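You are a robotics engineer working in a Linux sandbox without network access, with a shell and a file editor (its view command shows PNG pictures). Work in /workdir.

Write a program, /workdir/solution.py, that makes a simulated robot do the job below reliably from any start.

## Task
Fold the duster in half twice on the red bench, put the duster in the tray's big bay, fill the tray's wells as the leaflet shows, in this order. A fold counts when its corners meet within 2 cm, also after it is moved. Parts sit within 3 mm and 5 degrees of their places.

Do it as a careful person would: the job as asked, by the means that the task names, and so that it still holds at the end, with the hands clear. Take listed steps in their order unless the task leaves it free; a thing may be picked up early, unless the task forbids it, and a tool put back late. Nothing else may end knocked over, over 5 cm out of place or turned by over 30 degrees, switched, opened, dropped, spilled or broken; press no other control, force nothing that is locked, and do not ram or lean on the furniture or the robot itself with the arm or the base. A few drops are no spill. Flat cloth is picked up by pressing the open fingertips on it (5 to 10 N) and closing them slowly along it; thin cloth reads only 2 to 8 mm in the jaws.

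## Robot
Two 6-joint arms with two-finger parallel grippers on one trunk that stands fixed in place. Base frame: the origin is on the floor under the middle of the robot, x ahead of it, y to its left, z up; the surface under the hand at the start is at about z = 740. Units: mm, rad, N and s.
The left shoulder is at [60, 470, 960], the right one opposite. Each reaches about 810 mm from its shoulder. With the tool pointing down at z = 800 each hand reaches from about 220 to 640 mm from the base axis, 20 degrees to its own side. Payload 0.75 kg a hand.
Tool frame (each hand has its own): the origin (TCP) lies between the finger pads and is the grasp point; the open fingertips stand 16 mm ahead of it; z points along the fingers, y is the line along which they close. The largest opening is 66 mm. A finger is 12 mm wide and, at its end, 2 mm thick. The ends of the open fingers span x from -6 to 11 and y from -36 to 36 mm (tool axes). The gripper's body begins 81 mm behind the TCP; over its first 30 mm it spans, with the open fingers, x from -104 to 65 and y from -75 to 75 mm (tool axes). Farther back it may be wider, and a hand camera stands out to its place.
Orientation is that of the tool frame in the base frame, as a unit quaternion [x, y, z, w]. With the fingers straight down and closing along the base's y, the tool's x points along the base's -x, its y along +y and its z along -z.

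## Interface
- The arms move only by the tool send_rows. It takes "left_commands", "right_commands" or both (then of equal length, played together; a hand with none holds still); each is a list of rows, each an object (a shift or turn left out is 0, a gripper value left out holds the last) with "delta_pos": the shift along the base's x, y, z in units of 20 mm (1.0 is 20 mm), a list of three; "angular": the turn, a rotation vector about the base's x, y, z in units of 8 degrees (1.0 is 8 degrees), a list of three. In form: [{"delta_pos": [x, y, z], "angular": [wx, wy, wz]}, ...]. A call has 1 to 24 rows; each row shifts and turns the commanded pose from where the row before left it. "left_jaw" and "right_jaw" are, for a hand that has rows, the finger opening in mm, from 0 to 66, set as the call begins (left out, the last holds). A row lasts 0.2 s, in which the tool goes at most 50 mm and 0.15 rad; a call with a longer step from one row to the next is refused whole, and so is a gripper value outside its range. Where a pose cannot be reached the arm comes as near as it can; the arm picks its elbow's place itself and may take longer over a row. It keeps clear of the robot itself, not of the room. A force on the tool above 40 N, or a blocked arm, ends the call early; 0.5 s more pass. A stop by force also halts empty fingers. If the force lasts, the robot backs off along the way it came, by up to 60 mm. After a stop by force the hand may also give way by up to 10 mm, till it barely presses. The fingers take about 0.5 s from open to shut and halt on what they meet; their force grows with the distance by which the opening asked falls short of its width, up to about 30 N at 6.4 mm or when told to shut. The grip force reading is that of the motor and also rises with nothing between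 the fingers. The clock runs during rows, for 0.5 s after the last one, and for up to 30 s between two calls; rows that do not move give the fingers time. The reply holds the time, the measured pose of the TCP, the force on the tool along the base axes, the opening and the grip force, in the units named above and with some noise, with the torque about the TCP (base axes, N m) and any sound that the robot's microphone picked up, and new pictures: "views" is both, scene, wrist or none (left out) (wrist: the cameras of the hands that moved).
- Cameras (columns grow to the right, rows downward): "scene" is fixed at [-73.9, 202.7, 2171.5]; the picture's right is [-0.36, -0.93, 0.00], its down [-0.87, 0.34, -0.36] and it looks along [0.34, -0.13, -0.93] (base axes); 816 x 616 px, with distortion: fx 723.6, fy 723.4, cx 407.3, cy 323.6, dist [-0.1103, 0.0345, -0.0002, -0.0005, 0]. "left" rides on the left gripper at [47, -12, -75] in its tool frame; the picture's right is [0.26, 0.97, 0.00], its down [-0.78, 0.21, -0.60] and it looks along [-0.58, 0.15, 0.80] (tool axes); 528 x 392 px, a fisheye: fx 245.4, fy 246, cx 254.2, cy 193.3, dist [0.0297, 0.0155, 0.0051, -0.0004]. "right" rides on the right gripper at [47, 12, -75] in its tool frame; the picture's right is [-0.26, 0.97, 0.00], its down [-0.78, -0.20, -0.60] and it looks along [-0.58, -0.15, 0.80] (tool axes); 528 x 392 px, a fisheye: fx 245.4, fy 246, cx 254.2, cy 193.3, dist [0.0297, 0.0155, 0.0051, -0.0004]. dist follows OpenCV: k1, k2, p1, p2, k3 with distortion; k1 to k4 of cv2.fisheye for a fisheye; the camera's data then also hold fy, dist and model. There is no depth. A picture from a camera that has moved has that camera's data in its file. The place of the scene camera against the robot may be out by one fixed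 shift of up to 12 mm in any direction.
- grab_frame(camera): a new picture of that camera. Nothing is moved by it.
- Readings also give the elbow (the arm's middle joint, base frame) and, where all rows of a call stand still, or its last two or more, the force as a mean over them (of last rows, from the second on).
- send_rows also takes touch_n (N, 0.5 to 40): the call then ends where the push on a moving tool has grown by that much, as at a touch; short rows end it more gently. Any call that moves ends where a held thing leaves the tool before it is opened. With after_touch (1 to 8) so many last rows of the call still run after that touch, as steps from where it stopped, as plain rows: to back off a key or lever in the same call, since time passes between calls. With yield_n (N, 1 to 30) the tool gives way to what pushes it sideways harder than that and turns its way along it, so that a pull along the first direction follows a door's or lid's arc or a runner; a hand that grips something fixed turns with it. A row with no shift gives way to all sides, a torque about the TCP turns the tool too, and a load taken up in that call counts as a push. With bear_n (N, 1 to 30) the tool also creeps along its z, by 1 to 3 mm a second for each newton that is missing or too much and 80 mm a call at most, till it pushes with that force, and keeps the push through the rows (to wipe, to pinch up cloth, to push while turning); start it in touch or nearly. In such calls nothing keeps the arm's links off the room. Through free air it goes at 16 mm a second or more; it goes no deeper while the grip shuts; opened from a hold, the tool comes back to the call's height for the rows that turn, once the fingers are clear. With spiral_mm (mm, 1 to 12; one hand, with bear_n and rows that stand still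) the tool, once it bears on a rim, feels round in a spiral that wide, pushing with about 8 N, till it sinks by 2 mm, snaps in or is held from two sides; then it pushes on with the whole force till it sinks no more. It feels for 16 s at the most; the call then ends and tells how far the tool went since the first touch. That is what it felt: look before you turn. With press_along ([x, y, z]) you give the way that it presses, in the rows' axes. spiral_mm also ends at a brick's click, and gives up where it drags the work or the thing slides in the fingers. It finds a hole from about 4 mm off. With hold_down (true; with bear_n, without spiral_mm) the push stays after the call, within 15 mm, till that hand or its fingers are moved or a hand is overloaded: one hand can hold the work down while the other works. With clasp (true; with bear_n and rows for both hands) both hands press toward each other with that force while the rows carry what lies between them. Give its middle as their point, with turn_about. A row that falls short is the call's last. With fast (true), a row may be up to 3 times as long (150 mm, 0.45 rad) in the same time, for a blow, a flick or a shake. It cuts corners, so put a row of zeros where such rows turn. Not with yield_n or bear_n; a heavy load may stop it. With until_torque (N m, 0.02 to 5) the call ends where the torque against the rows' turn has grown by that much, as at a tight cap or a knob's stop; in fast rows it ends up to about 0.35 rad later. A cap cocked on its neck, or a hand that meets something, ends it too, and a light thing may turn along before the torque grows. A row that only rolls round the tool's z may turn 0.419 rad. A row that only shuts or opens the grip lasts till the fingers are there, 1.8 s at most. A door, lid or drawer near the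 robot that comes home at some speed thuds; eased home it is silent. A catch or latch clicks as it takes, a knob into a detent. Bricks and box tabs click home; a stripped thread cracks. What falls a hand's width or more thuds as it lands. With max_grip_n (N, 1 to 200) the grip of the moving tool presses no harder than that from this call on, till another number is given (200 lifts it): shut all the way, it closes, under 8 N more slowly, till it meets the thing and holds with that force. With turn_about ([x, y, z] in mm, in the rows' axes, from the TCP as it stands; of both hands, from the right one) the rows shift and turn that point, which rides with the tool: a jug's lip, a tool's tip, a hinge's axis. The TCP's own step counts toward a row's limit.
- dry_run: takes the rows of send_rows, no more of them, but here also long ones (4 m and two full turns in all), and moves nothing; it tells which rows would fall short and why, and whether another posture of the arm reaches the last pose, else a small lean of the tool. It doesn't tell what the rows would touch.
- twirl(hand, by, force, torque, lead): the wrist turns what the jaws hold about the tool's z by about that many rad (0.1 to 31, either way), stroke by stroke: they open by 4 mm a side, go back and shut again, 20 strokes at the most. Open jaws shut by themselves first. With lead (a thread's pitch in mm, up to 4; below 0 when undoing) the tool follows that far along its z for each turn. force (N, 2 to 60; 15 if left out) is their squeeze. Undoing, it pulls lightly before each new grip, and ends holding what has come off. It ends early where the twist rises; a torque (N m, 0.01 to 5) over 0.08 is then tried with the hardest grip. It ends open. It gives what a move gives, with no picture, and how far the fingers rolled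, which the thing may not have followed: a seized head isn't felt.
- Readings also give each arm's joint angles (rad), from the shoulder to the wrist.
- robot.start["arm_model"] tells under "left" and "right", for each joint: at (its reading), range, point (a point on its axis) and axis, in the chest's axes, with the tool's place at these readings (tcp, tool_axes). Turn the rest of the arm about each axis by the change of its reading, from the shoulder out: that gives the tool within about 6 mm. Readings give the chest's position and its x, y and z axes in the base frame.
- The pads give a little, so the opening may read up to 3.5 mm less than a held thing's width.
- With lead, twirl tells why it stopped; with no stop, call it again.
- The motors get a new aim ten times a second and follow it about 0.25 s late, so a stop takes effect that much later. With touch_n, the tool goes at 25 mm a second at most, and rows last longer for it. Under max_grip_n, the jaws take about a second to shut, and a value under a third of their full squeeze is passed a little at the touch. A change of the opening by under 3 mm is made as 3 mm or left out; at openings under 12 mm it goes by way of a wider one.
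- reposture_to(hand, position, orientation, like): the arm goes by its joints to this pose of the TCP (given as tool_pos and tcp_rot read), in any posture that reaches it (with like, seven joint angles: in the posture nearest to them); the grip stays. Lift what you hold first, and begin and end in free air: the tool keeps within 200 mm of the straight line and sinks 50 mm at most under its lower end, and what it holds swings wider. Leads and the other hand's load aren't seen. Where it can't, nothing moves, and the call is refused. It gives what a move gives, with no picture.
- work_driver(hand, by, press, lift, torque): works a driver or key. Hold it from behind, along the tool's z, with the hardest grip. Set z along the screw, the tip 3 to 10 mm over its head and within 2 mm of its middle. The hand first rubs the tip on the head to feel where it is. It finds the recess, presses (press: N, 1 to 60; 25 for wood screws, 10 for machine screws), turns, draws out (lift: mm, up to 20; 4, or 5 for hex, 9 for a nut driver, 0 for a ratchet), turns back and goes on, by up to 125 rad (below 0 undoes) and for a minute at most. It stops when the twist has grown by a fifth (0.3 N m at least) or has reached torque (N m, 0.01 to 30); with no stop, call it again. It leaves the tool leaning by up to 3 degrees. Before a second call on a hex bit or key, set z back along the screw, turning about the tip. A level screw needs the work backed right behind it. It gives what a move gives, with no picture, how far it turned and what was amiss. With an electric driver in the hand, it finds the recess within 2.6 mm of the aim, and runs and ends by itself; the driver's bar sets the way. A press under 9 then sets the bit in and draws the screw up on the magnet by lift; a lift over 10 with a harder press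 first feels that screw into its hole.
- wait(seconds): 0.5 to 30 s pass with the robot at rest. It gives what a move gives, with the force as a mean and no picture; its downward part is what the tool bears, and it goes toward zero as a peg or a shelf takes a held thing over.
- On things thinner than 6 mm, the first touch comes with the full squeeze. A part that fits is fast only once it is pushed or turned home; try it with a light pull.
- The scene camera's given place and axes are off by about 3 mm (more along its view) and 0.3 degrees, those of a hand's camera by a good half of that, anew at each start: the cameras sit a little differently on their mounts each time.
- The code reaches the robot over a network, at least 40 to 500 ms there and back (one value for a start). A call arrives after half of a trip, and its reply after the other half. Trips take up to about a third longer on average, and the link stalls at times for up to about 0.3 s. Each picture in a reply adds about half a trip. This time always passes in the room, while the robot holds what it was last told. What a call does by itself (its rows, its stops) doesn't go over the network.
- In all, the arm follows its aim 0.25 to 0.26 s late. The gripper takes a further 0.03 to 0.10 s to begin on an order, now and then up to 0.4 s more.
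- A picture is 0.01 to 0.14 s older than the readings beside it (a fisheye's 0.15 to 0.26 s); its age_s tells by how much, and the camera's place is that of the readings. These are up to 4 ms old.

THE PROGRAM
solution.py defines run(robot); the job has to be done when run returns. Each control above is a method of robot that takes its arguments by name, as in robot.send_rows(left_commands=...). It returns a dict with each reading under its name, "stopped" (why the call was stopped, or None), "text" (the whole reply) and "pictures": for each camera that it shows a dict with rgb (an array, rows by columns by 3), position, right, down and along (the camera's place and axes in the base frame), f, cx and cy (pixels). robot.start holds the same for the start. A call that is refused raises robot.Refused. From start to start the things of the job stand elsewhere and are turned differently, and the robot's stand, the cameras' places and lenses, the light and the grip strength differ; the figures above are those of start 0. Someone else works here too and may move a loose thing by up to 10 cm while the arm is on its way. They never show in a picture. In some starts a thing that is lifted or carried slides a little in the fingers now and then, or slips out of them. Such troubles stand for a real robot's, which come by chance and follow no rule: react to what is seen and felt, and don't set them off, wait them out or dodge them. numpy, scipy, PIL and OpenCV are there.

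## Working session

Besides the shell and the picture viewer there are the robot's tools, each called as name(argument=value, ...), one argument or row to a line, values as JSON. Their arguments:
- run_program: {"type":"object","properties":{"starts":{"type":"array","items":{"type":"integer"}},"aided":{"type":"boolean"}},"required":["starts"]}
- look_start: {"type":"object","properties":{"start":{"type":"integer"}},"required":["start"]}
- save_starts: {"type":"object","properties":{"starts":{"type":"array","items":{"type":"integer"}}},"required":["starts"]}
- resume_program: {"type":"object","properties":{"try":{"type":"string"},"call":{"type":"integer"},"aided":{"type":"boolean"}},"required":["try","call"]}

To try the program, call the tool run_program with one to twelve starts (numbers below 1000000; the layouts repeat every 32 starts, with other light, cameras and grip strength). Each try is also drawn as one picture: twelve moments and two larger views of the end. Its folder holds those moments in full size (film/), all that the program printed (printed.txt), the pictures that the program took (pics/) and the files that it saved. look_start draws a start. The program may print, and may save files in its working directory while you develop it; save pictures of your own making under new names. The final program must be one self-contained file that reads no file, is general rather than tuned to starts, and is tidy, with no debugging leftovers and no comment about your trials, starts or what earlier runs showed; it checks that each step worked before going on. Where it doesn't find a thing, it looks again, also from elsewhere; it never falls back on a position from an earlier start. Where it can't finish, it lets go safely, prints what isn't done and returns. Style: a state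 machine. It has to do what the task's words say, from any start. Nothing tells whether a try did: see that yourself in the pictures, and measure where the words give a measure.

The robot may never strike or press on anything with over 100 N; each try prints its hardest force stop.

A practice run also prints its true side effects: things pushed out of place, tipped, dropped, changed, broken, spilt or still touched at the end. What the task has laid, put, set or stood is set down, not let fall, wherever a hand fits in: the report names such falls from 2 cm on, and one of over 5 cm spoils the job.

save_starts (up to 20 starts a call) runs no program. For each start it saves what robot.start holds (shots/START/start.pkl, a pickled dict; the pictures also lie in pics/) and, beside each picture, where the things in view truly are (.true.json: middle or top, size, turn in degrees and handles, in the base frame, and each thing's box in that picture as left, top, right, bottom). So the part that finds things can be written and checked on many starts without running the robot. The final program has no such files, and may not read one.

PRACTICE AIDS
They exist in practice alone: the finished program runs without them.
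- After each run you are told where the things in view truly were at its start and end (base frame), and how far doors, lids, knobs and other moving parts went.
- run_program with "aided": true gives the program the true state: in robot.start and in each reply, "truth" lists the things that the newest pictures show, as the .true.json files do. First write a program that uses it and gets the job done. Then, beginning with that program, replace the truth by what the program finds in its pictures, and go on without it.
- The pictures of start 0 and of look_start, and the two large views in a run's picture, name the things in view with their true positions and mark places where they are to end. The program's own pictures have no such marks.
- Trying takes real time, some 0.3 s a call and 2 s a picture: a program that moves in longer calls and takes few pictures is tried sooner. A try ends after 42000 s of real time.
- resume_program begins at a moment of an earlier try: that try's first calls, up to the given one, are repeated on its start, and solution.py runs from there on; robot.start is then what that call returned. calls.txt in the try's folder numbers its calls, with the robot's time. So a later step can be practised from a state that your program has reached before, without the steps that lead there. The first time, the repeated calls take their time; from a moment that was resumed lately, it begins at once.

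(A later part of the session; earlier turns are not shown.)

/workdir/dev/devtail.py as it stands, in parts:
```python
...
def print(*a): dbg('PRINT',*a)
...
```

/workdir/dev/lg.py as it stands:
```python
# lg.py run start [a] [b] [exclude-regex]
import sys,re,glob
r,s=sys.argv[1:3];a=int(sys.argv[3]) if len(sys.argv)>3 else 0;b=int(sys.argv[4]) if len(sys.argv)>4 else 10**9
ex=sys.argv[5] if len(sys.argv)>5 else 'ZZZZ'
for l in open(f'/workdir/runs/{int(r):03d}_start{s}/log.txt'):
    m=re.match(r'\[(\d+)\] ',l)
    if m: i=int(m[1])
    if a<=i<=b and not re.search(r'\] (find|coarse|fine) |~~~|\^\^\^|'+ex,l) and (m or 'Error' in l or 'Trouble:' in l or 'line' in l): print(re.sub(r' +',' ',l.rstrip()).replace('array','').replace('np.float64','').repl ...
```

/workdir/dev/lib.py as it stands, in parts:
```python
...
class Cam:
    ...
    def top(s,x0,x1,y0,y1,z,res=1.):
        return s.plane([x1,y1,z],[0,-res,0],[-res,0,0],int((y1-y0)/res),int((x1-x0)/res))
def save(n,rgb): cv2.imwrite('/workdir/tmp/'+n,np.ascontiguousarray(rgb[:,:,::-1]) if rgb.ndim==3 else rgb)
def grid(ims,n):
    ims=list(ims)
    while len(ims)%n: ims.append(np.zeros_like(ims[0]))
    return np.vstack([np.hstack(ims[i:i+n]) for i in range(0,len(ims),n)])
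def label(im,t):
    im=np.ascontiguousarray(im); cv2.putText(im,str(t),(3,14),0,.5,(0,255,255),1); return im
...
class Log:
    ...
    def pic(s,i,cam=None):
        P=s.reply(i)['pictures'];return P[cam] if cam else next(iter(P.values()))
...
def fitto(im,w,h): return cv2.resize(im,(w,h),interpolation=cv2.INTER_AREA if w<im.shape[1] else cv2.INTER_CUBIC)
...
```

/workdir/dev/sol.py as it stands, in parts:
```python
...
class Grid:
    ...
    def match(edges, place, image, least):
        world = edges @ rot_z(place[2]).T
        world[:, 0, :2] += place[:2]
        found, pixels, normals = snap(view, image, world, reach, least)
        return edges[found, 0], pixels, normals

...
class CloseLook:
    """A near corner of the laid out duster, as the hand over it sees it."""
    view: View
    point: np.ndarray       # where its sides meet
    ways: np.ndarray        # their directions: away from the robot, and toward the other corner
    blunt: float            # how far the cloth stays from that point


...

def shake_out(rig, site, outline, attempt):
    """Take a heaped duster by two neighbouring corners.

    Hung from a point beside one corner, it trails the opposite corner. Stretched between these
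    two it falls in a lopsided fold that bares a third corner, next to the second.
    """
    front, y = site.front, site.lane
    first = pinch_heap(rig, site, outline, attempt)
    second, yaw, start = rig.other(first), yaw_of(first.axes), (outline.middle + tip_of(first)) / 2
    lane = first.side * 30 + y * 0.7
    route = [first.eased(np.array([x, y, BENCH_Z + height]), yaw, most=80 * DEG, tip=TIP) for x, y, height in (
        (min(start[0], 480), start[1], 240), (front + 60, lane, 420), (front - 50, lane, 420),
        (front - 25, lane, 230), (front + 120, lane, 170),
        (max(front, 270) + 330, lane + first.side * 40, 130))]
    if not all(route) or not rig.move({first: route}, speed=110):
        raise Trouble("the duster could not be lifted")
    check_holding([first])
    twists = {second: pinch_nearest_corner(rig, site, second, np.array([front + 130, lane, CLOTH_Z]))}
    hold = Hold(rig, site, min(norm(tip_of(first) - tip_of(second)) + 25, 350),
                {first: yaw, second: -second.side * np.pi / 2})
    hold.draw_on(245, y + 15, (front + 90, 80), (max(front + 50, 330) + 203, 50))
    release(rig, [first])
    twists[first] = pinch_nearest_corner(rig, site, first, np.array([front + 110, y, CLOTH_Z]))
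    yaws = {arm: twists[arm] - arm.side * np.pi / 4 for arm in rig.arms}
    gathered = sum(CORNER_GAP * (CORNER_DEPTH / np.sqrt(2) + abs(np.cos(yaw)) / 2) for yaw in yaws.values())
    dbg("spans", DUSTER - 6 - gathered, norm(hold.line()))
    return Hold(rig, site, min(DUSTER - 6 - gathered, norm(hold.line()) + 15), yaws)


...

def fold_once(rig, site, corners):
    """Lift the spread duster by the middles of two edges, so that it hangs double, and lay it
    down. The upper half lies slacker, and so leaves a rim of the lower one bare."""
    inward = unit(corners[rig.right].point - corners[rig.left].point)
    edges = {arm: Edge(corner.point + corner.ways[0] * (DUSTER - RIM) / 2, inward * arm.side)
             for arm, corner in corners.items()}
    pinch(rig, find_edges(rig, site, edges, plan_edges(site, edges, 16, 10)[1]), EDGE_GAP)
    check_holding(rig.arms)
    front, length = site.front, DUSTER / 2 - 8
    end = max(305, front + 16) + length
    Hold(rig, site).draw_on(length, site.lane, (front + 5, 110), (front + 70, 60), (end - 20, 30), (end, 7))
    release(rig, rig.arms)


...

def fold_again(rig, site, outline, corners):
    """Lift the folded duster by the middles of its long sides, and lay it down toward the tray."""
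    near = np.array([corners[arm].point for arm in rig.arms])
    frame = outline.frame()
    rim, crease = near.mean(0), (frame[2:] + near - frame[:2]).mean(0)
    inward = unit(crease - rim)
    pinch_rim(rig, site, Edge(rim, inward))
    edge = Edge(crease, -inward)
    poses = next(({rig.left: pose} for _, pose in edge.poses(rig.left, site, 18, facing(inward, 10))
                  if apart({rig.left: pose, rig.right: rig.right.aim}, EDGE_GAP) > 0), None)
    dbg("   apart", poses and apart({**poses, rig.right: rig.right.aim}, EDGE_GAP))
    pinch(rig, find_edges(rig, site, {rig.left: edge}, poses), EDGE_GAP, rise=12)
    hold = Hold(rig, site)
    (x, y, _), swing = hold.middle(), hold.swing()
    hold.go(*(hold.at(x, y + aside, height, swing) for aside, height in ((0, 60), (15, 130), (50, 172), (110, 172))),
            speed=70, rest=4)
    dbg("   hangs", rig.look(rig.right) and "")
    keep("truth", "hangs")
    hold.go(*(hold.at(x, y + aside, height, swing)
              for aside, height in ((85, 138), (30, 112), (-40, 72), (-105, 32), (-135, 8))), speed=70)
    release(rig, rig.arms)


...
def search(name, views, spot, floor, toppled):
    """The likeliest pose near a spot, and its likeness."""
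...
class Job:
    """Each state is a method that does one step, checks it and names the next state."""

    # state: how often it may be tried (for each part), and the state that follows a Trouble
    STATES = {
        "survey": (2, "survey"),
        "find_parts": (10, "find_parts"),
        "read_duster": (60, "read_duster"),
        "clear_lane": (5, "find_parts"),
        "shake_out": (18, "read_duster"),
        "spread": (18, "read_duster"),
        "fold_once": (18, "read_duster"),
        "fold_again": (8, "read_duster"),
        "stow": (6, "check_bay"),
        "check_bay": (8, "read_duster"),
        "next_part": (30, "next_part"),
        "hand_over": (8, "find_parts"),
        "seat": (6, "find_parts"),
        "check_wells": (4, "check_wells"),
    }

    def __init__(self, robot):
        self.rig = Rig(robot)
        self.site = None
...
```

run_program(
  starts=[0,3,4,6,7,8,9,22],
  aided=true,
)

```text
start 0: the program ran to its end; ended at 1017 s after 469 calls; force stops 0; side effects: none; picture: runs/040_start0/film.png
truly, at the start (base frame, mm): duster middle [460.0, 19.0, 753.0], its own corners [[466.0, 135.0, 741.0], [474.0, 25.0, 741.0], [545.0, -109.0, 741.0], [373.0, 38.0, 741.0]], 30% lying open; red bench top [590.0, 0.0, 740.0], turned -90.0 degrees; oil bottle middle [653.0, 193.0, 785.0], turned -113.0 degrees; beeswax tin middle [526.0, 196.0, 758.0], turned -110.0 degrees; soap bottle middle [447.0, 315.0, 785.0], turned -22.0 degrees; black filler stick middle [384.0, 401.0, 768.0], turned -100.0 degrees; red filler stick middle [318.0, 324.0, 768.0], turned 31.0 degrees; cream filler stick middle [546.0, 432.0, 768.0], turned 94.0 degrees; cork rubber middle [712.0, 349.0, 765.0], turned 48.0 degrees;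 wooden kit tray middle [468.0, -305.0, 756.0], turned -90.0 degrees
truly, at the end (base frame, mm): duster middle [457.0, 5.0, 756.0], its own corners [[404.0, 5.0, 769.0], [403.0, 82.0, 743.0], [459.0, 56.0, 759.0], [332.0, -5.0, 741.0]], 22% lying open; red bench top [590.0, 0.0, 740.0], turned -90.0 degrees; tray's big bay top [531.0, -305.0, 748.0], turned -90.0 degrees; oil bottle middle [639.0, 394.0, 785.0], turned -101.0 degrees; beeswax tin middle [538.0, 336.0, 758.0], turned 164.0 degrees; soap bottle middle [447.0, 315.0, 785.0], turned -22.0 degrees; black filler stick middle [384.0, 401.0, 768.0], turned -100.0 degrees; red filler stick middle [318.0, 324.0, 768.0], turned 31.0 degrees; cream filler stick middle [546.0, 432.0, 768.0], turned 94.0 degrees; cork rubber middle [712.0, 349.0, 765.0], turned 48.0 degrees; wooden kit tray middle [468.0, -305.0, 756.0], turned -90.0 degrees

start 3: the program ran to its end; ended at 298 s after 203 calls; force stops 0; side effects: none; picture: runs/040_start3/film.png
truly, at the start (base frame, mm): duster middle [518.0, -63.0, 756.0], its own corners [[445.0, 23.0, 741.0], [501.0, -57.0, 740.0], [627.0, -187.0, 741.0], [463.0, -45.0, 743.0]], 27% lying open; red bench top [590.0, -100.0, 740.0], turned -90.0 degrees; tray's big bay top [531.0, -405.0, 748.0], turned -90.0 degrees; oil bottle middle [700.0, 301.0, 785.0], turned 159.0 degrees; beeswax tin middle [442.0, 166.0, 758.0], turned -165.0 degrees; soap bottle middle [307.0, 291.0, 785.0], turned 91.0 degrees; black filler stick middle [586.0, 153.0, 768.0], turned -157.0 degrees; red filler stick middle [641.0, 239.0, 768.0], turned 174.0 degrees; cream filler stick middle [658.0, 166.0, 768.0], turned -71.0 degrees; cork rubber middle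 [484.0, 240.0, 765.0], turned 102.0 degrees; wooden kit tray middle [468.0, -405.0, 756.0], turned -90.0 degrees
truly, at the end (base frame, mm): duster middle [518.0, -63.0, 756.0], its own corners [[445.0, 23.0, 741.0], [501.0, -57.0, 740.0], [627.0, -187.0, 741.0], [463.0, -45.0, 743.0]], 27% lying open; red bench top [590.0, -100.0, 740.0], turned -90.0 degrees; tray's big bay top [531.0, -405.0, 748.0], turned -90.0 degrees; oil bottle middle [700.0, 301.0, 785.0], turned 159.0 degrees; beeswax tin middle [442.0, 166.0, 758.0], turned -165.0 degrees; soap bottle middle [316.0, 340.0, 785.0], turned 105.0 degrees; black filler stick middle [586.0, 153.0, 768.0], turned -157.0 degrees; red filler stick middle [617.0, 339.0, 768.0], turned 167.0 degrees; cream filler stick middle [661.0, 166.0, 768.0], turned -71.0 degrees; cork rubber middle [475.0, 339.0, 765.0], turned 73.0 degrees; wooden kit tray middle [468.0, -405.0, 756.0], turned -90.0 degrees

start 4: the program ran to its end; ended at 1295 s after 630 calls; force stops 0; side effects: none; picture: runs/040_start4/film.png
truly, at the start (base frame, mm): duster middle [565.0, -54.0, 757.0], its own corners [[480.0, 28.0, 741.0], [552.0, -52.0, 741.0], [697.0, -179.0, 741.0], [504.0, -21.0, 755.0]], 28% lying open; red bench top [640.0, -100.0, 740.0], turned -90.0 degrees; tray's big bay top [581.0, -405.0, 748.0], turned -90.0 degrees; oil bottle middle [621.0, 299.0, 785.0], turned -147.0 degrees; beeswax tin middle [512.0, 137.0, 758.0], turned -15.0 degrees; soap bottle middle [367.0, 132.0, 785.0], turned 89.0 degrees; black filler stick middle [439.0, 316.0, 768.0], turned 103.0 degrees; red filler stick middle [578.0, 360.0, 768.0], turned 30.0 degrees; cream filler stick middle [612.0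, 224.0, 768.0], turned 61.0 degrees; cork rubber middle [336.0, 281.0, 765.0], turned 176.0 degrees; wooden kit tray middle [518.0, -405.0, 756.0], turned -90.0 degrees
truly, at the end (base frame, mm): duster middle [614.0, -431.0, 761.0], its own corners [[546.0, -379.0, 749.0], [563.0, -369.0, 749.0], [527.0, -347.0, 749.0], [555.0, -347.0, 762.0]], 22% lying open; red bench top [640.0, -100.0, 740.0], turned -90.0 degrees; tray's big bay top [581.0, -405.0, 748.0], turned -90.0 degrees; oil bottle middle [662.0, 364.0, 785.0], turned -137.0 degrees; beeswax tin middle [425.0, 403.0, 758.0], turned 76.0 degrees; soap bottle middle [342.0, 441.0, 785.0], turned 133.0 degrees; black filler stick middle [439.0, 316.0, 768.0], turned 103.0 degrees; red filler stick middle [578.0, 360.0, 768.0], turned 30.0 degrees; cream filler stick middle [503.0, 404.0, 768.0], turned 81.0 degrees; cork rubber middle [341.0, 343.0, 765.0], turned 156.0 degrees; wooden kit tray middle [518.0, -405.0, 756.0], turned -90.0 degrees

start 6: the program ran to its end; ended at 1012 s after 467 calls; force stops 0; side effects: none; picture: runs/040_start6/film.png
truly, at the start (base frame, mm): duster middle [509.0, -80.0, 757.0], its own corners [[474.0, 30.0, 741.0], [503.0, -68.0, 741.0], [572.0, -231.0, 741.0], [477.0, -55.0, 748.0]], 26% lying open; red bench top [590.0, -100.0, 740.0], turned -90.0 degrees; tray's big bay top [531.0, -405.0, 748.0], turned -90.0 degrees; oil bottle middle [542.0, 347.0, 785.0], turned 70.0 degrees; beeswax tin middle [394.0, 71.0, 758.0], turned 31.0 degrees; soap bottle middle [561.0, 267.0, 785.0], turned -111.0 degrees; black filler stick middle [503.0, 169.0, 768.0], turned -102.0 degrees; red filler stick middle [324.0, 51.0, 768.0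], turned 113.0 degrees; cream filler stick middle [348.0, 201.0, 768.0], turned 115.0 degrees; cork rubber middle [352.0, 289.0, 765.0], turned -64.0 degrees; wooden kit tray middle [468.0, -405.0, 756.0], turned -90.0 degrees
truly, at the end (base frame, mm): duster middle [558.0, -410.0, 758.0], its own corners [[527.0, -362.0, 749.0], [511.0, -394.0, 749.0], [476.0, -298.0, 758.0], [471.0, -303.0, 750.0]], 29% lying open; red bench top [590.0, -100.0, 740.0], turned -90.0 degrees; tray's big bay top [531.0, -405.0, 748.0], turned -90.0 degrees; oil bottle middle [542.0, 347.0, 785.0], turned 70.0 degrees; beeswax tin middle [397.0, 419.0, 758.0], turned -6.0 degrees; soap bottle middle [637.0, 338.0, 785.0], turned -94.0 degrees; black filler stick middle [494.0, 419.0, 768.0], turned -96.0 degrees; red filler stick middle [577.0, 418.0, 768.0], turned -145.0 degrees; cream filler stick middle [458.0, 339.0, 768.0], turned 162.0 degrees; cork rubber middle [355.0, 339.0, 765.0], turned -24.0 degrees; wooden kit tray middle [468.0, -405.0, 756.0], turned -90.0 degrees

start 7: the program ran to its end; ended at 1180 s after 505 calls; force stops 0; side effects: none; picture: runs/040_start7/film.png
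truly, at the start (base frame, mm): duster middle [546.0, -59.0, 755.0], its own corners [[518.0, 62.0, 741.0], [527.0, -48.0, 741.0], [599.0, -209.0, 741.0], [496.0, -30.0, 741.0]], 28% lying open; red bench top [590.0, -100.0, 740.0], turned -90.0 degrees; tray's big bay top [531.0, -405.0, 748.0], turned -90.0 degrees; oil bottle middle [466.0, 359.0, 785.0], turned -125.0 degrees; beeswax tin middle [400.0, 249.0, 758.0], turned 131.0 degrees; soap bottle middle [343.0, 121.0, 785.0], turned -89.0 degrees; black filler stick middle [297.0, 83.0, 768.0], turned -37.0 degrees; red filler stick middle [578.0, 194.0, 768.0], turned -107.0 degrees; cream filler stick middle [284.0, 295.0, 768.0], turned -112.0 degrees; cork rubber middle [652.0, 320.0, 765.0], turned -153.0 degrees; wooden kit tray middle [468.0, -405.0, 756.0], turned -90.0 degrees
truly, at the end (base frame, mm): duster middle [524.0, 41.0, 751.0], its own corners [[583.0, -81.0, 741.0], [416.0, -75.0, 750.0], [520.0, 114.0, 769.0], [508.0, 85.0, 748.0]], 33% lying open; red bench top [590.0, -100.0, 740.0], turned -90.0 degrees; tray's big bay top [531.0, -405.0, 748.0], turned -90.0 degrees; oil bottle middle [466.0, 359.0, 785.0], turned -125.0 degrees; beeswax tin middle [398.0, 399.0, 758.0], turned 150.0 degrees; soap bottle middle [475.0, 440.0, 785.0], turned -52.0 degrees; black filler stick middle [355.0, 478.0, 768.0], turned 1.0 degrees; red filler stick middle [578.0, 376.0, 768.0], turned -100.0 degrees; cream filler stick middle [318.0, 339.0, 768.0], turned -118.0 degrees; cork rubber middle [652.0, 320.0, 765.0], turned -153.0 degrees; wooden kit tray middle [468.0, -405.0, 756.0], turned -90.0 degrees

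start 8: the program ran to its end; ended at 1009 s after 483 calls; force stops 0; side effects: none; picture: runs/040_start8/film.png
truly, at the start (base frame, mm): duster middle [464.0, -52.0, 754.0], its own corners [[415.0, 53.0, 741.0], [449.0, -40.0, 741.0], [539.0, -192.0, 741.0], [389.0, -39.0, 741.0]], 30% lying open; red bench top [590.0, -50.0, 740.0], turned -90.0 degrees; tray's big bay top [531.0, -355.0, 748.0], turned -90.0 degrees; oil bottle middle [400.0, 338.0, 785.0], turned 55.0 degrees; beeswax tin middle [608.0, 210.0, 758.0], turned 46.0 degrees; soap bottle middle [370.0, 473.0, 785.0], turned 122.0 degrees; black filler stick middle [321.0, 300.0, 768.0], turned 111.0 degrees; red filler stick middle [473.0, 304.0, 768.0], turned 1.0 degrees; cream filler stick middle [670.0, 167.0, 768.0], turned 5.0 degrees; cork rubber middle [379.0, 192.0, 765.0], turned -99.0 degrees; wooden kit tray middle [468.0, -355.0, 756.0], turned -90.0 degrees
truly, at the end (base frame, mm): duster middle [560.0, -374.0, 760.0], its own corners [[502.0, -279.0, 758.0], [509.0, -293.0, 749.0], [520.0, -295.0, 749.0], [502.0, -279.0, 749.0]], 22% lying open; red bench top [590.0, -50.0, 740.0], turned -90.0 degrees; tray's big bay top [531.0, -355.0, 748.0], turned -90.0 degrees; oil bottle middle [400.0, 338.0, 785.0], turned 55.0 degrees; beeswax tin middle [615.0, 340.0, 758.0], turned 62.0 degrees; soap bottle middle [370.0, 473.0, 785.0], turned 122.0 degrees; black filler stick middle [311.0, 340.0, 768.0], turned 59.0 degrees; red filler stick middle [492.0, 340.0, 768.0], turned -21.0 degrees; cream filler stick middle [696.0, 381.0, 768.0], turned -8.0 degrees; cork rubber middle [433.0, 421.0, 765.0], turned -137.0 degrees; wooden kit tray middle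 [468.0, -355.0, 756.0], turned -90.0 degrees

start 9: the program ran to its end; ended at 1061 s after 524 calls; force stops 1, the hardest at 40 N; side effects: none; picture: runs/040_start9/film.png
truly, at the start (base frame, mm): duster middle [566.0, -36.0, 757.0], its own corners [[491.0, 70.0, 743.0], [550.0, 9.0, 741.0], [670.0, -139.0, 741.0], [524.0, -24.0, 776.0]], 21% lying open; red bench top [690.0, -50.0, 740.0], turned -90.0 degrees; tray's big bay top [631.0, -355.0, 748.0], turned -90.0 degrees; oil bottle middle [477.0, 84.0, 785.0], turned -81.0 degrees; beeswax tin middle [706.0, 173.0, 758.0], turned -22.0 degrees; soap bottle middle [541.0, 240.0, 785.0], turned 150.0 degrees; black filler stick middle [568.0, 92.0, 768.0], turned -81.0 degrees; red filler stick middle [491.0, 404.0, 768.0], turned -154.0 degrees; cream filler stick middle [694.0, 355.0, 768.0], turned 36.0 degrees; cork rubber middle [588.0, 355.0, 765.0], turned -76.0 degrees; wooden kit tray middle [568.0, -355.0, 756.0], turned -90.0 degrees
truly, at the end (base frame, mm): duster middle [548.0, 56.0, 743.0], its own corners [[392.0, -96.0, 741.0], [649.0, -77.0, 754.0], [636.0, 179.0, 756.0], [409.0, 216.0, 743.0]], 83% lying open; red bench top [690.0, -50.0, 740.0], turned -90.0 degrees; tray's big bay top [631.0, -355.0, 748.0], turned -90.0 degrees; oil bottle middle [394.0, 420.0, 785.0], turned -50.0 degrees; beeswax tin middle [654.0, 422.0, 758.0], turned -65.0 degrees; soap bottle middle [434.0, 341.0, 785.0], turned 161.0 degrees; black filler stick middle [552.0, 441.0, 768.0], turned 86.0 degrees; red filler stick middle [491.0, 404.0, 768.0], turned -154.0 degrees; cream filler stick middle [694.0, 355.0, 768.0], turned 36.0 degrees; cork rubber middle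 [588.0, 355.0, 765.0], turned -76.0 degrees; wooden kit tray middle [568.0, -355.0, 756.0], turned -90.0 degrees

start 22: the program ran to its end; ended at 1130 s after 556 calls; force stops 2, the hardest at 40 N; side effects: none; picture: runs/040_start22/film.png
truly, at the start (base frame, mm): duster middle [506.0, 67.0, 755.0], its own corners [[482.0, 208.0, 742.0], [515.0, 98.0, 741.0], [614.0, -60.0, 741.0], [429.0, 93.0, 741.0]], 28% lying open; red bench top [590.0, 50.0, 740.0], turned -90.0 degrees; tray's big bay top [531.0, -255.0, 748.0], turned -90.0 degrees; oil bottle middle [442.0, 487.0, 785.0], turned 83.0 degrees; beeswax tin middle [616.0, 336.0, 758.0], turned 38.0 degrees; soap bottle middle [311.0, 432.0, 785.0], turned 178.0 degrees; black filler stick middle [522.0, 355.0, 768.0], turned 7.0 degrees; red filler stick middle [478.0, 411.0, 768.0], turned -10.0 degrees; cream filler stick middle [396.0, 343.0, 768.0], turned 170.0 degrees; cork rubber middle [633.0, 427.0, 765.0], turned 68.0 degrees; wooden kit tray middle [468.0, -255.0, 756.0], turned -90.0 degrees
truly, at the end (base frame, mm): duster middle [417.0, -81.0, 754.0], its own corners [[369.0, 9.0, 752.0], [338.0, 16.0, 742.0], [354.0, 3.0, 741.0], [355.0, -97.0, 752.0]], 24% lying open; red bench top [590.0, 50.0, 740.0], turned -90.0 degrees; tray's big bay top [527.0, -269.0, 748.0], turned -91.0 degrees; oil bottle middle [442.0, 487.0, 785.0], turned 83.0 degrees; beeswax tin middle [616.0, 336.0, 758.0], turned 38.0 degrees; soap bottle middle [311.0, 432.0, 785.0], turned 178.0 degrees; black filler stick middle [522.0, 355.0, 768.0], turned 7.0 degrees; red filler stick middle [478.0, 411.0, 768.0], turned -10.0 degrees; cream filler stick middle [396.0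, 343.0, 768.0], turned 170.0 degrees; cork rubber middle [633.0, 427.0, 765.0], turned 68.0 degrees; wooden kit tray middle [464.0, -268.0, 756.0], turned -91.0 degrees
```

```bash
cd /workdir/dev && cat > st.py <<'P'
# st.py run [starts] : state sequence
import sys,re,glob
for d in sorted(glob.glob(f'/workdir/runs/{int(sys.argv[1]):03d}_start*'),key=lambda d:int(d.split('start')[1])):
    if sys.argv[2:] and d.split('start')[1] not in sys.argv[2:]: continue
    out=[];see=None
    for l in open(d+'/log.txt'):
        m=re.match(r'\[(\d+)\] +(.*)',l)
        if not m:
            if 'Error' in l: out.append(l.strip())
            continue
        i,t=m.groups();t=re.sub(' +',' ',t)
        if t.startswith('STATE'):
            w=t.split();n=w[1]
            if n in('read_duster','next_part','survey'): continue
            if n in('shake_out',) and out[-1].startswith('|spr'): out.pop()
            out.append('|'+{'fold_once':'F1','fold_again':'F2'}.get(n,n[:5])+('' if w[2]=='None' else ':'+w[2][:3])+'@'+i)
        elif t.startswith('PRINT'): out.append('!'+t.split(': ',1)[-1].replace('the ','')[:44])
        elif t.startswith('see'): see=1
        elif t.startswith('TRUTH') and see:
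            see=0;m=re.search(r'\]\] (\S+) (\[.*?\])',t);out.append(m[1]+(m[2].replace('.','').replace('[ ','[') if any(x.startswith(('|F','TIDY','|check')) for x in out[-4:]) else ''))
        elif t.startswith('near corner'): out.append('b'+str(round(float(t.split()[-1]))))
        elif t.startswith('rim'): out.append('rim'+str(round(float(t.split()[-1]))))
        elif t.startswith('TIDY'): out.append('TIDY')
        elif t.startswith('>>') and 'force' in t: out.append('FORCE@'+i)
    print('##',d.split('start')[1],' '.join(out).replace('[]',''))
P
python3 st.py 40
```

```text
## 0 |find_@38 0.30 |clear:bee@49 |clear:oil@70 0.30 |shake@94 0.88 |F1@148 b15 b8 |shake@151 0.76 |sprea@200 0.90 |F1@220 b0 b6 0.50[14 34] |F2@242 b1 b13 rim7 rim10 rim12 rim12 !lower ply of folded duster could not be pinc 0.45 |sprea@305 !left hand does not hold duster 0.46 |shake@325 !left hand can't get at duster's corner 0.23 |shake@351 !right hand does not hold duster 0.24 |shake@366 !right hand can't get at duster's corner 0.23 |shake@407 !left hand can't get at duster's corner 0.27 |shake@449 !right hand can't get at duster's corner !duster is not folded and in big bay; beeswax
## 3 |find_@38 0.27 |clear:soa@45 |clear:red@62 |clear:cor@81 |clear:cre@99 !there is no room to stand cream filler stick FORCE@112 |find_:cre@118 0.27 |clear:cre@135 !left hand has no way to grasp cream filler s |find_:cre@135 0.27 |clear:cre@152 !left hand has no way to grasp cream filler s |find_:cre@152 0.27 |clear:cre@169 !left hand has no way to grasp cream filler s |find_:cre@169 0.27 |clear:cre@186 !left hand has no way to grasp cream filler s |find_:cre@186 0.27 !duster is not folded and in big bay; beeswax
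## 4 |find_@38 0.28 |clear:oil@45 |clear:cor@63 |clear:cre@80 |clear:bee@96 |clear:soa@113 0.28 |shake@135 0.83 |sprea@184 0.81 |F1@205 b4 b2 0.50[16 18] |F2@227 b7 b14 rim26 0.27[48 28 23 22 46 34] |stow@259 TIDY 0.29[25 15] |shake@289 !left hand can't get at duster's corner 0.22[24 39] |shake@314 !left hand can't get at duster's corner 0.24 |shake@339 !left hand can't get at duster's corner 0.23 |shake@364 !left hand can't get at duster's corner 0.24 |shake@390 0.39 |shake@439 0.82 |F1@489 b7 b1 0.46[16] |F2@511 b2 b1 rim2 rim-1 rim23 0.26 |stow@566 TIDY 0.25[42 56 69 42 41 43] |check@606 0.22[20 37 36 42 27 31] |stow@612 !right hand can't get at duster's corner |check@613 0.22[20 37 36 42 27 31] |stow@618 !right hand can't get at duster's corner |check@619 0.22[20 37 36 42 27 31] |stow@624 !right hand can't get at duster's corner |check@625 0.22[20 37 36 42 27 31] !beeswax tin is not in its well; soap bottle 
## 6 |find_@39 0.26 |clear:cor@50 |clear:soa@66 |clear:cre@81 |clear:bla@98 |clear:bee@115 |clear:red@132 0.26 |shake@154 0.73 |shake@203 0.48 |sprea@251 0.70 |shake@273 0.86 |F1@328 b2 b2 0.48[15 2] |F2@350 b3 b3 rim5 rim34 0.28 |stow@399 TIDY 0.28[32 25] |check@441 0.29[36 11] 0.29[36 11] |shake@452 !duster lies out of reach 0.29 |shake@457 !duster lies out of reach 0.29 |shake@462 !duster lies out of reach 0.29 |shake@467 !duster lies out of reach !duster is not folded and in big bay; beeswax
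## 7 |find_@40 0.28 |clear:cre@47 |clear:bee@63 |clear:red@79 |clear:soa@97 |clear:bla@113 0.28 |shake@137 0.90 |F1@190 b6 b3 0.49[1 32] |F2@212 b5 b10 rim14 rim37 0.26 |shake@256 !right hand does not hold duster 0.27 |shake@271 !left hand can't get at duster's corner 0.16 |shake@297 !left hand can't get at duster's corner 0.24 |shake@322 !right hand does not hold duster 0.24 |shake@337 0.92 |F1@389 b3 b2 0.48[43 33] |F2@411 b30 b24 rim4 rim31 0.27 |shake@454 !duster is not folded and in big bay; beeswax
## 8 |find_@38 0.30 |clear:red@45 |clear:bla@62 |clear:bee@77 |clear:cor@95 0.30 |shake@120 0.65 |clear:cre@169 0.65 |shake@194 0.68 |shake@243 0.92 |F1@292 b3 b2 0.48[9 8] |F2@314 b2 b8 rim0 rim1 rim30 0.27 |stow@376 TIDY 0.24[38 34 24 43 32 13] |check@417 0.22[18 26 9 11 16 24] 0.22[18 26 9 11 16 24] |shake@428 !duster is not where it was 0.22 |shake@438 !duster is not where it was 0.22 |shake@448 !duster is not where it was 0.22 |shake@458 !duster is not where it was 0.22 |shake@468 !duster is not where it was 0.22 |shake@478 !duster is not where it was !duster is not folded and in big bay; beeswax
## 9 |find_@38 0.21 |clear:soa@44 |clear:bee@58 |clear:bla@74 |clear:oil@92 0.21 |shake@115 0.77 |sprea@165 0.85 |F1@185 b1 b6 0.50[3 22] |F2@208 b2 b0 rim21 rim53 !hands can't get at duster's edges 0.41 |shake@252 !left hand can't get at duster's corner 0.22 |shake@279 !left hand can't get at duster's corner 0.18 |shake@304 FORCE@323 0.44 |shake@353 0.71 |sprea@402 0.82 |F1@423 b0 b15 |shake@426 !hands have no room to hold duster there 0.35 |shake@475 !duster is not folded and in big bay; beeswax
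## 22 |find_@38 0.28 |shake@49 0.81 |F1@99 b3 b12 |sprea@102 0.85 |F1@123 b3 b1 0.50[11 12] |F2@146 b2 b7 rim1 rim-1 rim13 rim25 !lower ply of folded duster could not be pinc 0.40 |shake@207 0.84 |F1@255 b2 b7 |sprea@258 0.85 |F1@278 b2 b0 0.50[11 28] |F2@302 b13 b8 rim29 !hands have no room to hold duster there 0.31 |shake@333 0.81 |sprea@382 0.82 |F1@403 b4 b2 0.50[16 21] |F2@426 b5 b2 FORCE@432 FORCE@440 rim31 0.26 |stow@470 TIDY 0.24[33 20 21] !right hand can't get at duster's corner |check@501 0.24[33 20 21] |stow@506 !right hand can't get at duster's corner |check@511 0.24[33 20 21] |stow@516 !right hand can't get at duster's corner |check@521 0.24[33 20 21] |stow@526 !right hand can't get at duster's corner |check@531 0.24[33 20 21] |stow@536 !right hand can't get at duster's corner |check@541 0.24[33 20 21] |stow@546 !right hand can't get at duster's corner |check@551 0.24[33 20 21] !duster is not folded and in big bay; beeswax
```

```bash
cd /workdir/dev && cat > v5.py <<'P'
# v5.py run cols start:idx,idx ... : sheet
import sys
from lib import *
ims=[];cols=int(sys.argv[2]);w=1560//cols;h=w*392//528
for a in sys.argv[3:]:
    st,ii=a.split(':');l=Log(sys.argv[1],st)
    for r in ii.split(','):
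        lo,hi=(map(int,r.split('-')) if '-' in r else (int(r),)*2)
        for i in range(lo,min(hi+1,len(l.L))):
            for c in l.L[i][2]['pictures']:
                p=l.pic(i,c)
                ims.append(label(fitto(Cam(p).top(220,720,-400,273,742,1.2) if c=='scene' else p['rgb'][::-1,::-1][50:,34:-34],w,h),f'{st}:{i}{c[0]}'))
save('a.png',grid(ims,cols))
P
python3 v5.py 40 6 0:243-254 4:228-240 7:213-224,412-423 8:315-326 22:147-159,303-315; for a in "0 220 262" "8 292 350"; do python3 lg.py 40 $a 'frame|go |see |STATE'; done
```

```text
[220] TRUTH [[290,197,743],[318,-102,758],[563,-113,753],[553,197,746]] 0.90 []
[222] near corner left [294.5 199.1 742. ] [ 1.5 -3.6 0. ] 0.12
[223] near corner right [ 314.3 -108. 742. ] [-0.9 0.6 0. ] 6.12
[226] edge left [-0.1 1. 0. ]
[226] edge right [0. 0. 0.]
[228] press [('l',9,(-0.2),(742.1)),('r',9,(0.2),(741.4))]
[230] pressed [('l',-86,0,([-1.3,0.1,1.1]),([-1.,-0.,9.]),''),('r',93,0,([1. ,0.3,0.4]),([-7.,-6.,9.]),'')]
[232] pinched [2.2,1.7] [([446.8,186.7,752.8]),([466.4,-92.6,754.9])]
[242] TRUTH [[312,208,743],[315,-92,759],[320,-123,745],[312,194,741]] 0.50 [14. 34.]
[244] near corner left [314.2 210.5 742. ] [ 1.1 -1.8 0. ] 1.43
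[245] near corner right [ 309.3 -117.8 742. ] [-10.1 1.7 0. ] 12.70
[247] edge right [-9. 0.2 0. ]
[249] press [('r',14,(0.4),(741.6))]
[250] pressed [('r',-1,7,([ 0.3,-0.4,0.6]),([ 1.,3.,14.]),'')]
[252] pinched [0.8] [([306.4,42.9,748.8])]
[254] rim 0.00 0.80 7.00
[254] TRUTH rim [[300,196,743],[293,-75,752],[315,-119,743],[310,192,741]] 0.50 [11. 50.]
[258] laid back
[258] TRUTH back [[299,195,744],[296,-70,755],[316,-119,744],[310,192,741]] 0.50 [12. 54.]
[260] press [('r',7,(0.1),(742.1))]
[261] press [('r',8,(-0.0),(742.1))]
[262] press [('r',13,(-0.0),(742.0))]
[292] TRUTH [[280,188,746],[312,-125,742],[609,-90,741],[582,198,754]] 0.92 []
[294] near corner left [280.4 186.6 742. ] [ 0.4 -2.1 0. ] 3.12
[295] near corner right [ 308.1 -121.5 742. ] [-0.9 0.7 0. ] 2.10
[298] edge left [-0.3 3.5 0. ]
[298] edge right [ 0.3 -3. 0. ]
[300] press [('l',10,(0.0),(741.1)),('r',11,(0.2),(742.6))]
[302] pressed [('l',-85,7,([ 0.7,-0.1,0.1]),([-5.,4.,10.]),''),('r',95,7,([0.5,0.2,1.6]),([-6.,-6.,11.]),'')]
[304] pinched [1.7,1.5] [([432.9,178.2,756. ]),([457.6,-87.4,751.9])]
[314] TRUTH [[322,204,749],[313,-108,744],[318,-112,749],[319,203,741]] 0.48 [9. 8.]
[316] near corner left [320.7 201.9 742. ] [ 2.4 -1.6 0. ] 2.37
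[317] near corner right [ 307. -108.4 742. ] [-5.4 2. 0. ] 8.23
[319] edge right [-8. 0.2 0. ]
[321] press [('r',11,(-0.1),(742.0))]
[322] pressed [('r',-1,7,([ 0.4,-1. ,1. ]),([-1.,-4.,11.]),'')]
[324] >> stopped in row 3 (right hand): the held thing left the tool; the commanded pose is now the measured one
[324] pinched [0.0] [([309.1,44.6,746.7])]
[326] press [('r',6,(-0.4),(742.4))]
[327] press [('r',10,(0.2),(742.2))]
[328] pressed [('r',-2,7,([-0. ,0.7,1.2]),([ 1.,3.,10.]),'')]
[330] pinched [1.9] [([311.3,43.9,746.1])]
[332] rim 3.00 1.90 0.00
[332] TRUTH rim [[295,179,747],[294,-88,742],[312,-107,752],[313,200,741]] 0.47 [28. 28.]
[336] laid back
[336] TRUTH back [[296,180,747],[294,-84,742],[313,-107,752],[313,200,741]] 0.47 [27. 31.]
[338] press [('r',8,(-0.1),(741.8))]
[339] press [('r',11,(-0.1),(741.7))]
[340] pressed [('r',-1,7,([-0.1,0.6,0.7]),([-1.,-3.,11.]),'')]
[342] pinched [1.4] [([309.5,46.6,745.9])]
[344] rim 0.00 1.40 1.00
[344] TRUTH rim [[285,164,746],[289,-86,742],[301,-105,750],[302,190,741]] 0.47 [31. 24.]
[348] laid back
[348] TRUTH back [[286,167,747],[289,-81,742],[303,-105,751],[303,191,741]] 0.47 [30. 29.]
[350] press [('r',8,(0.4),(742.5))]
```

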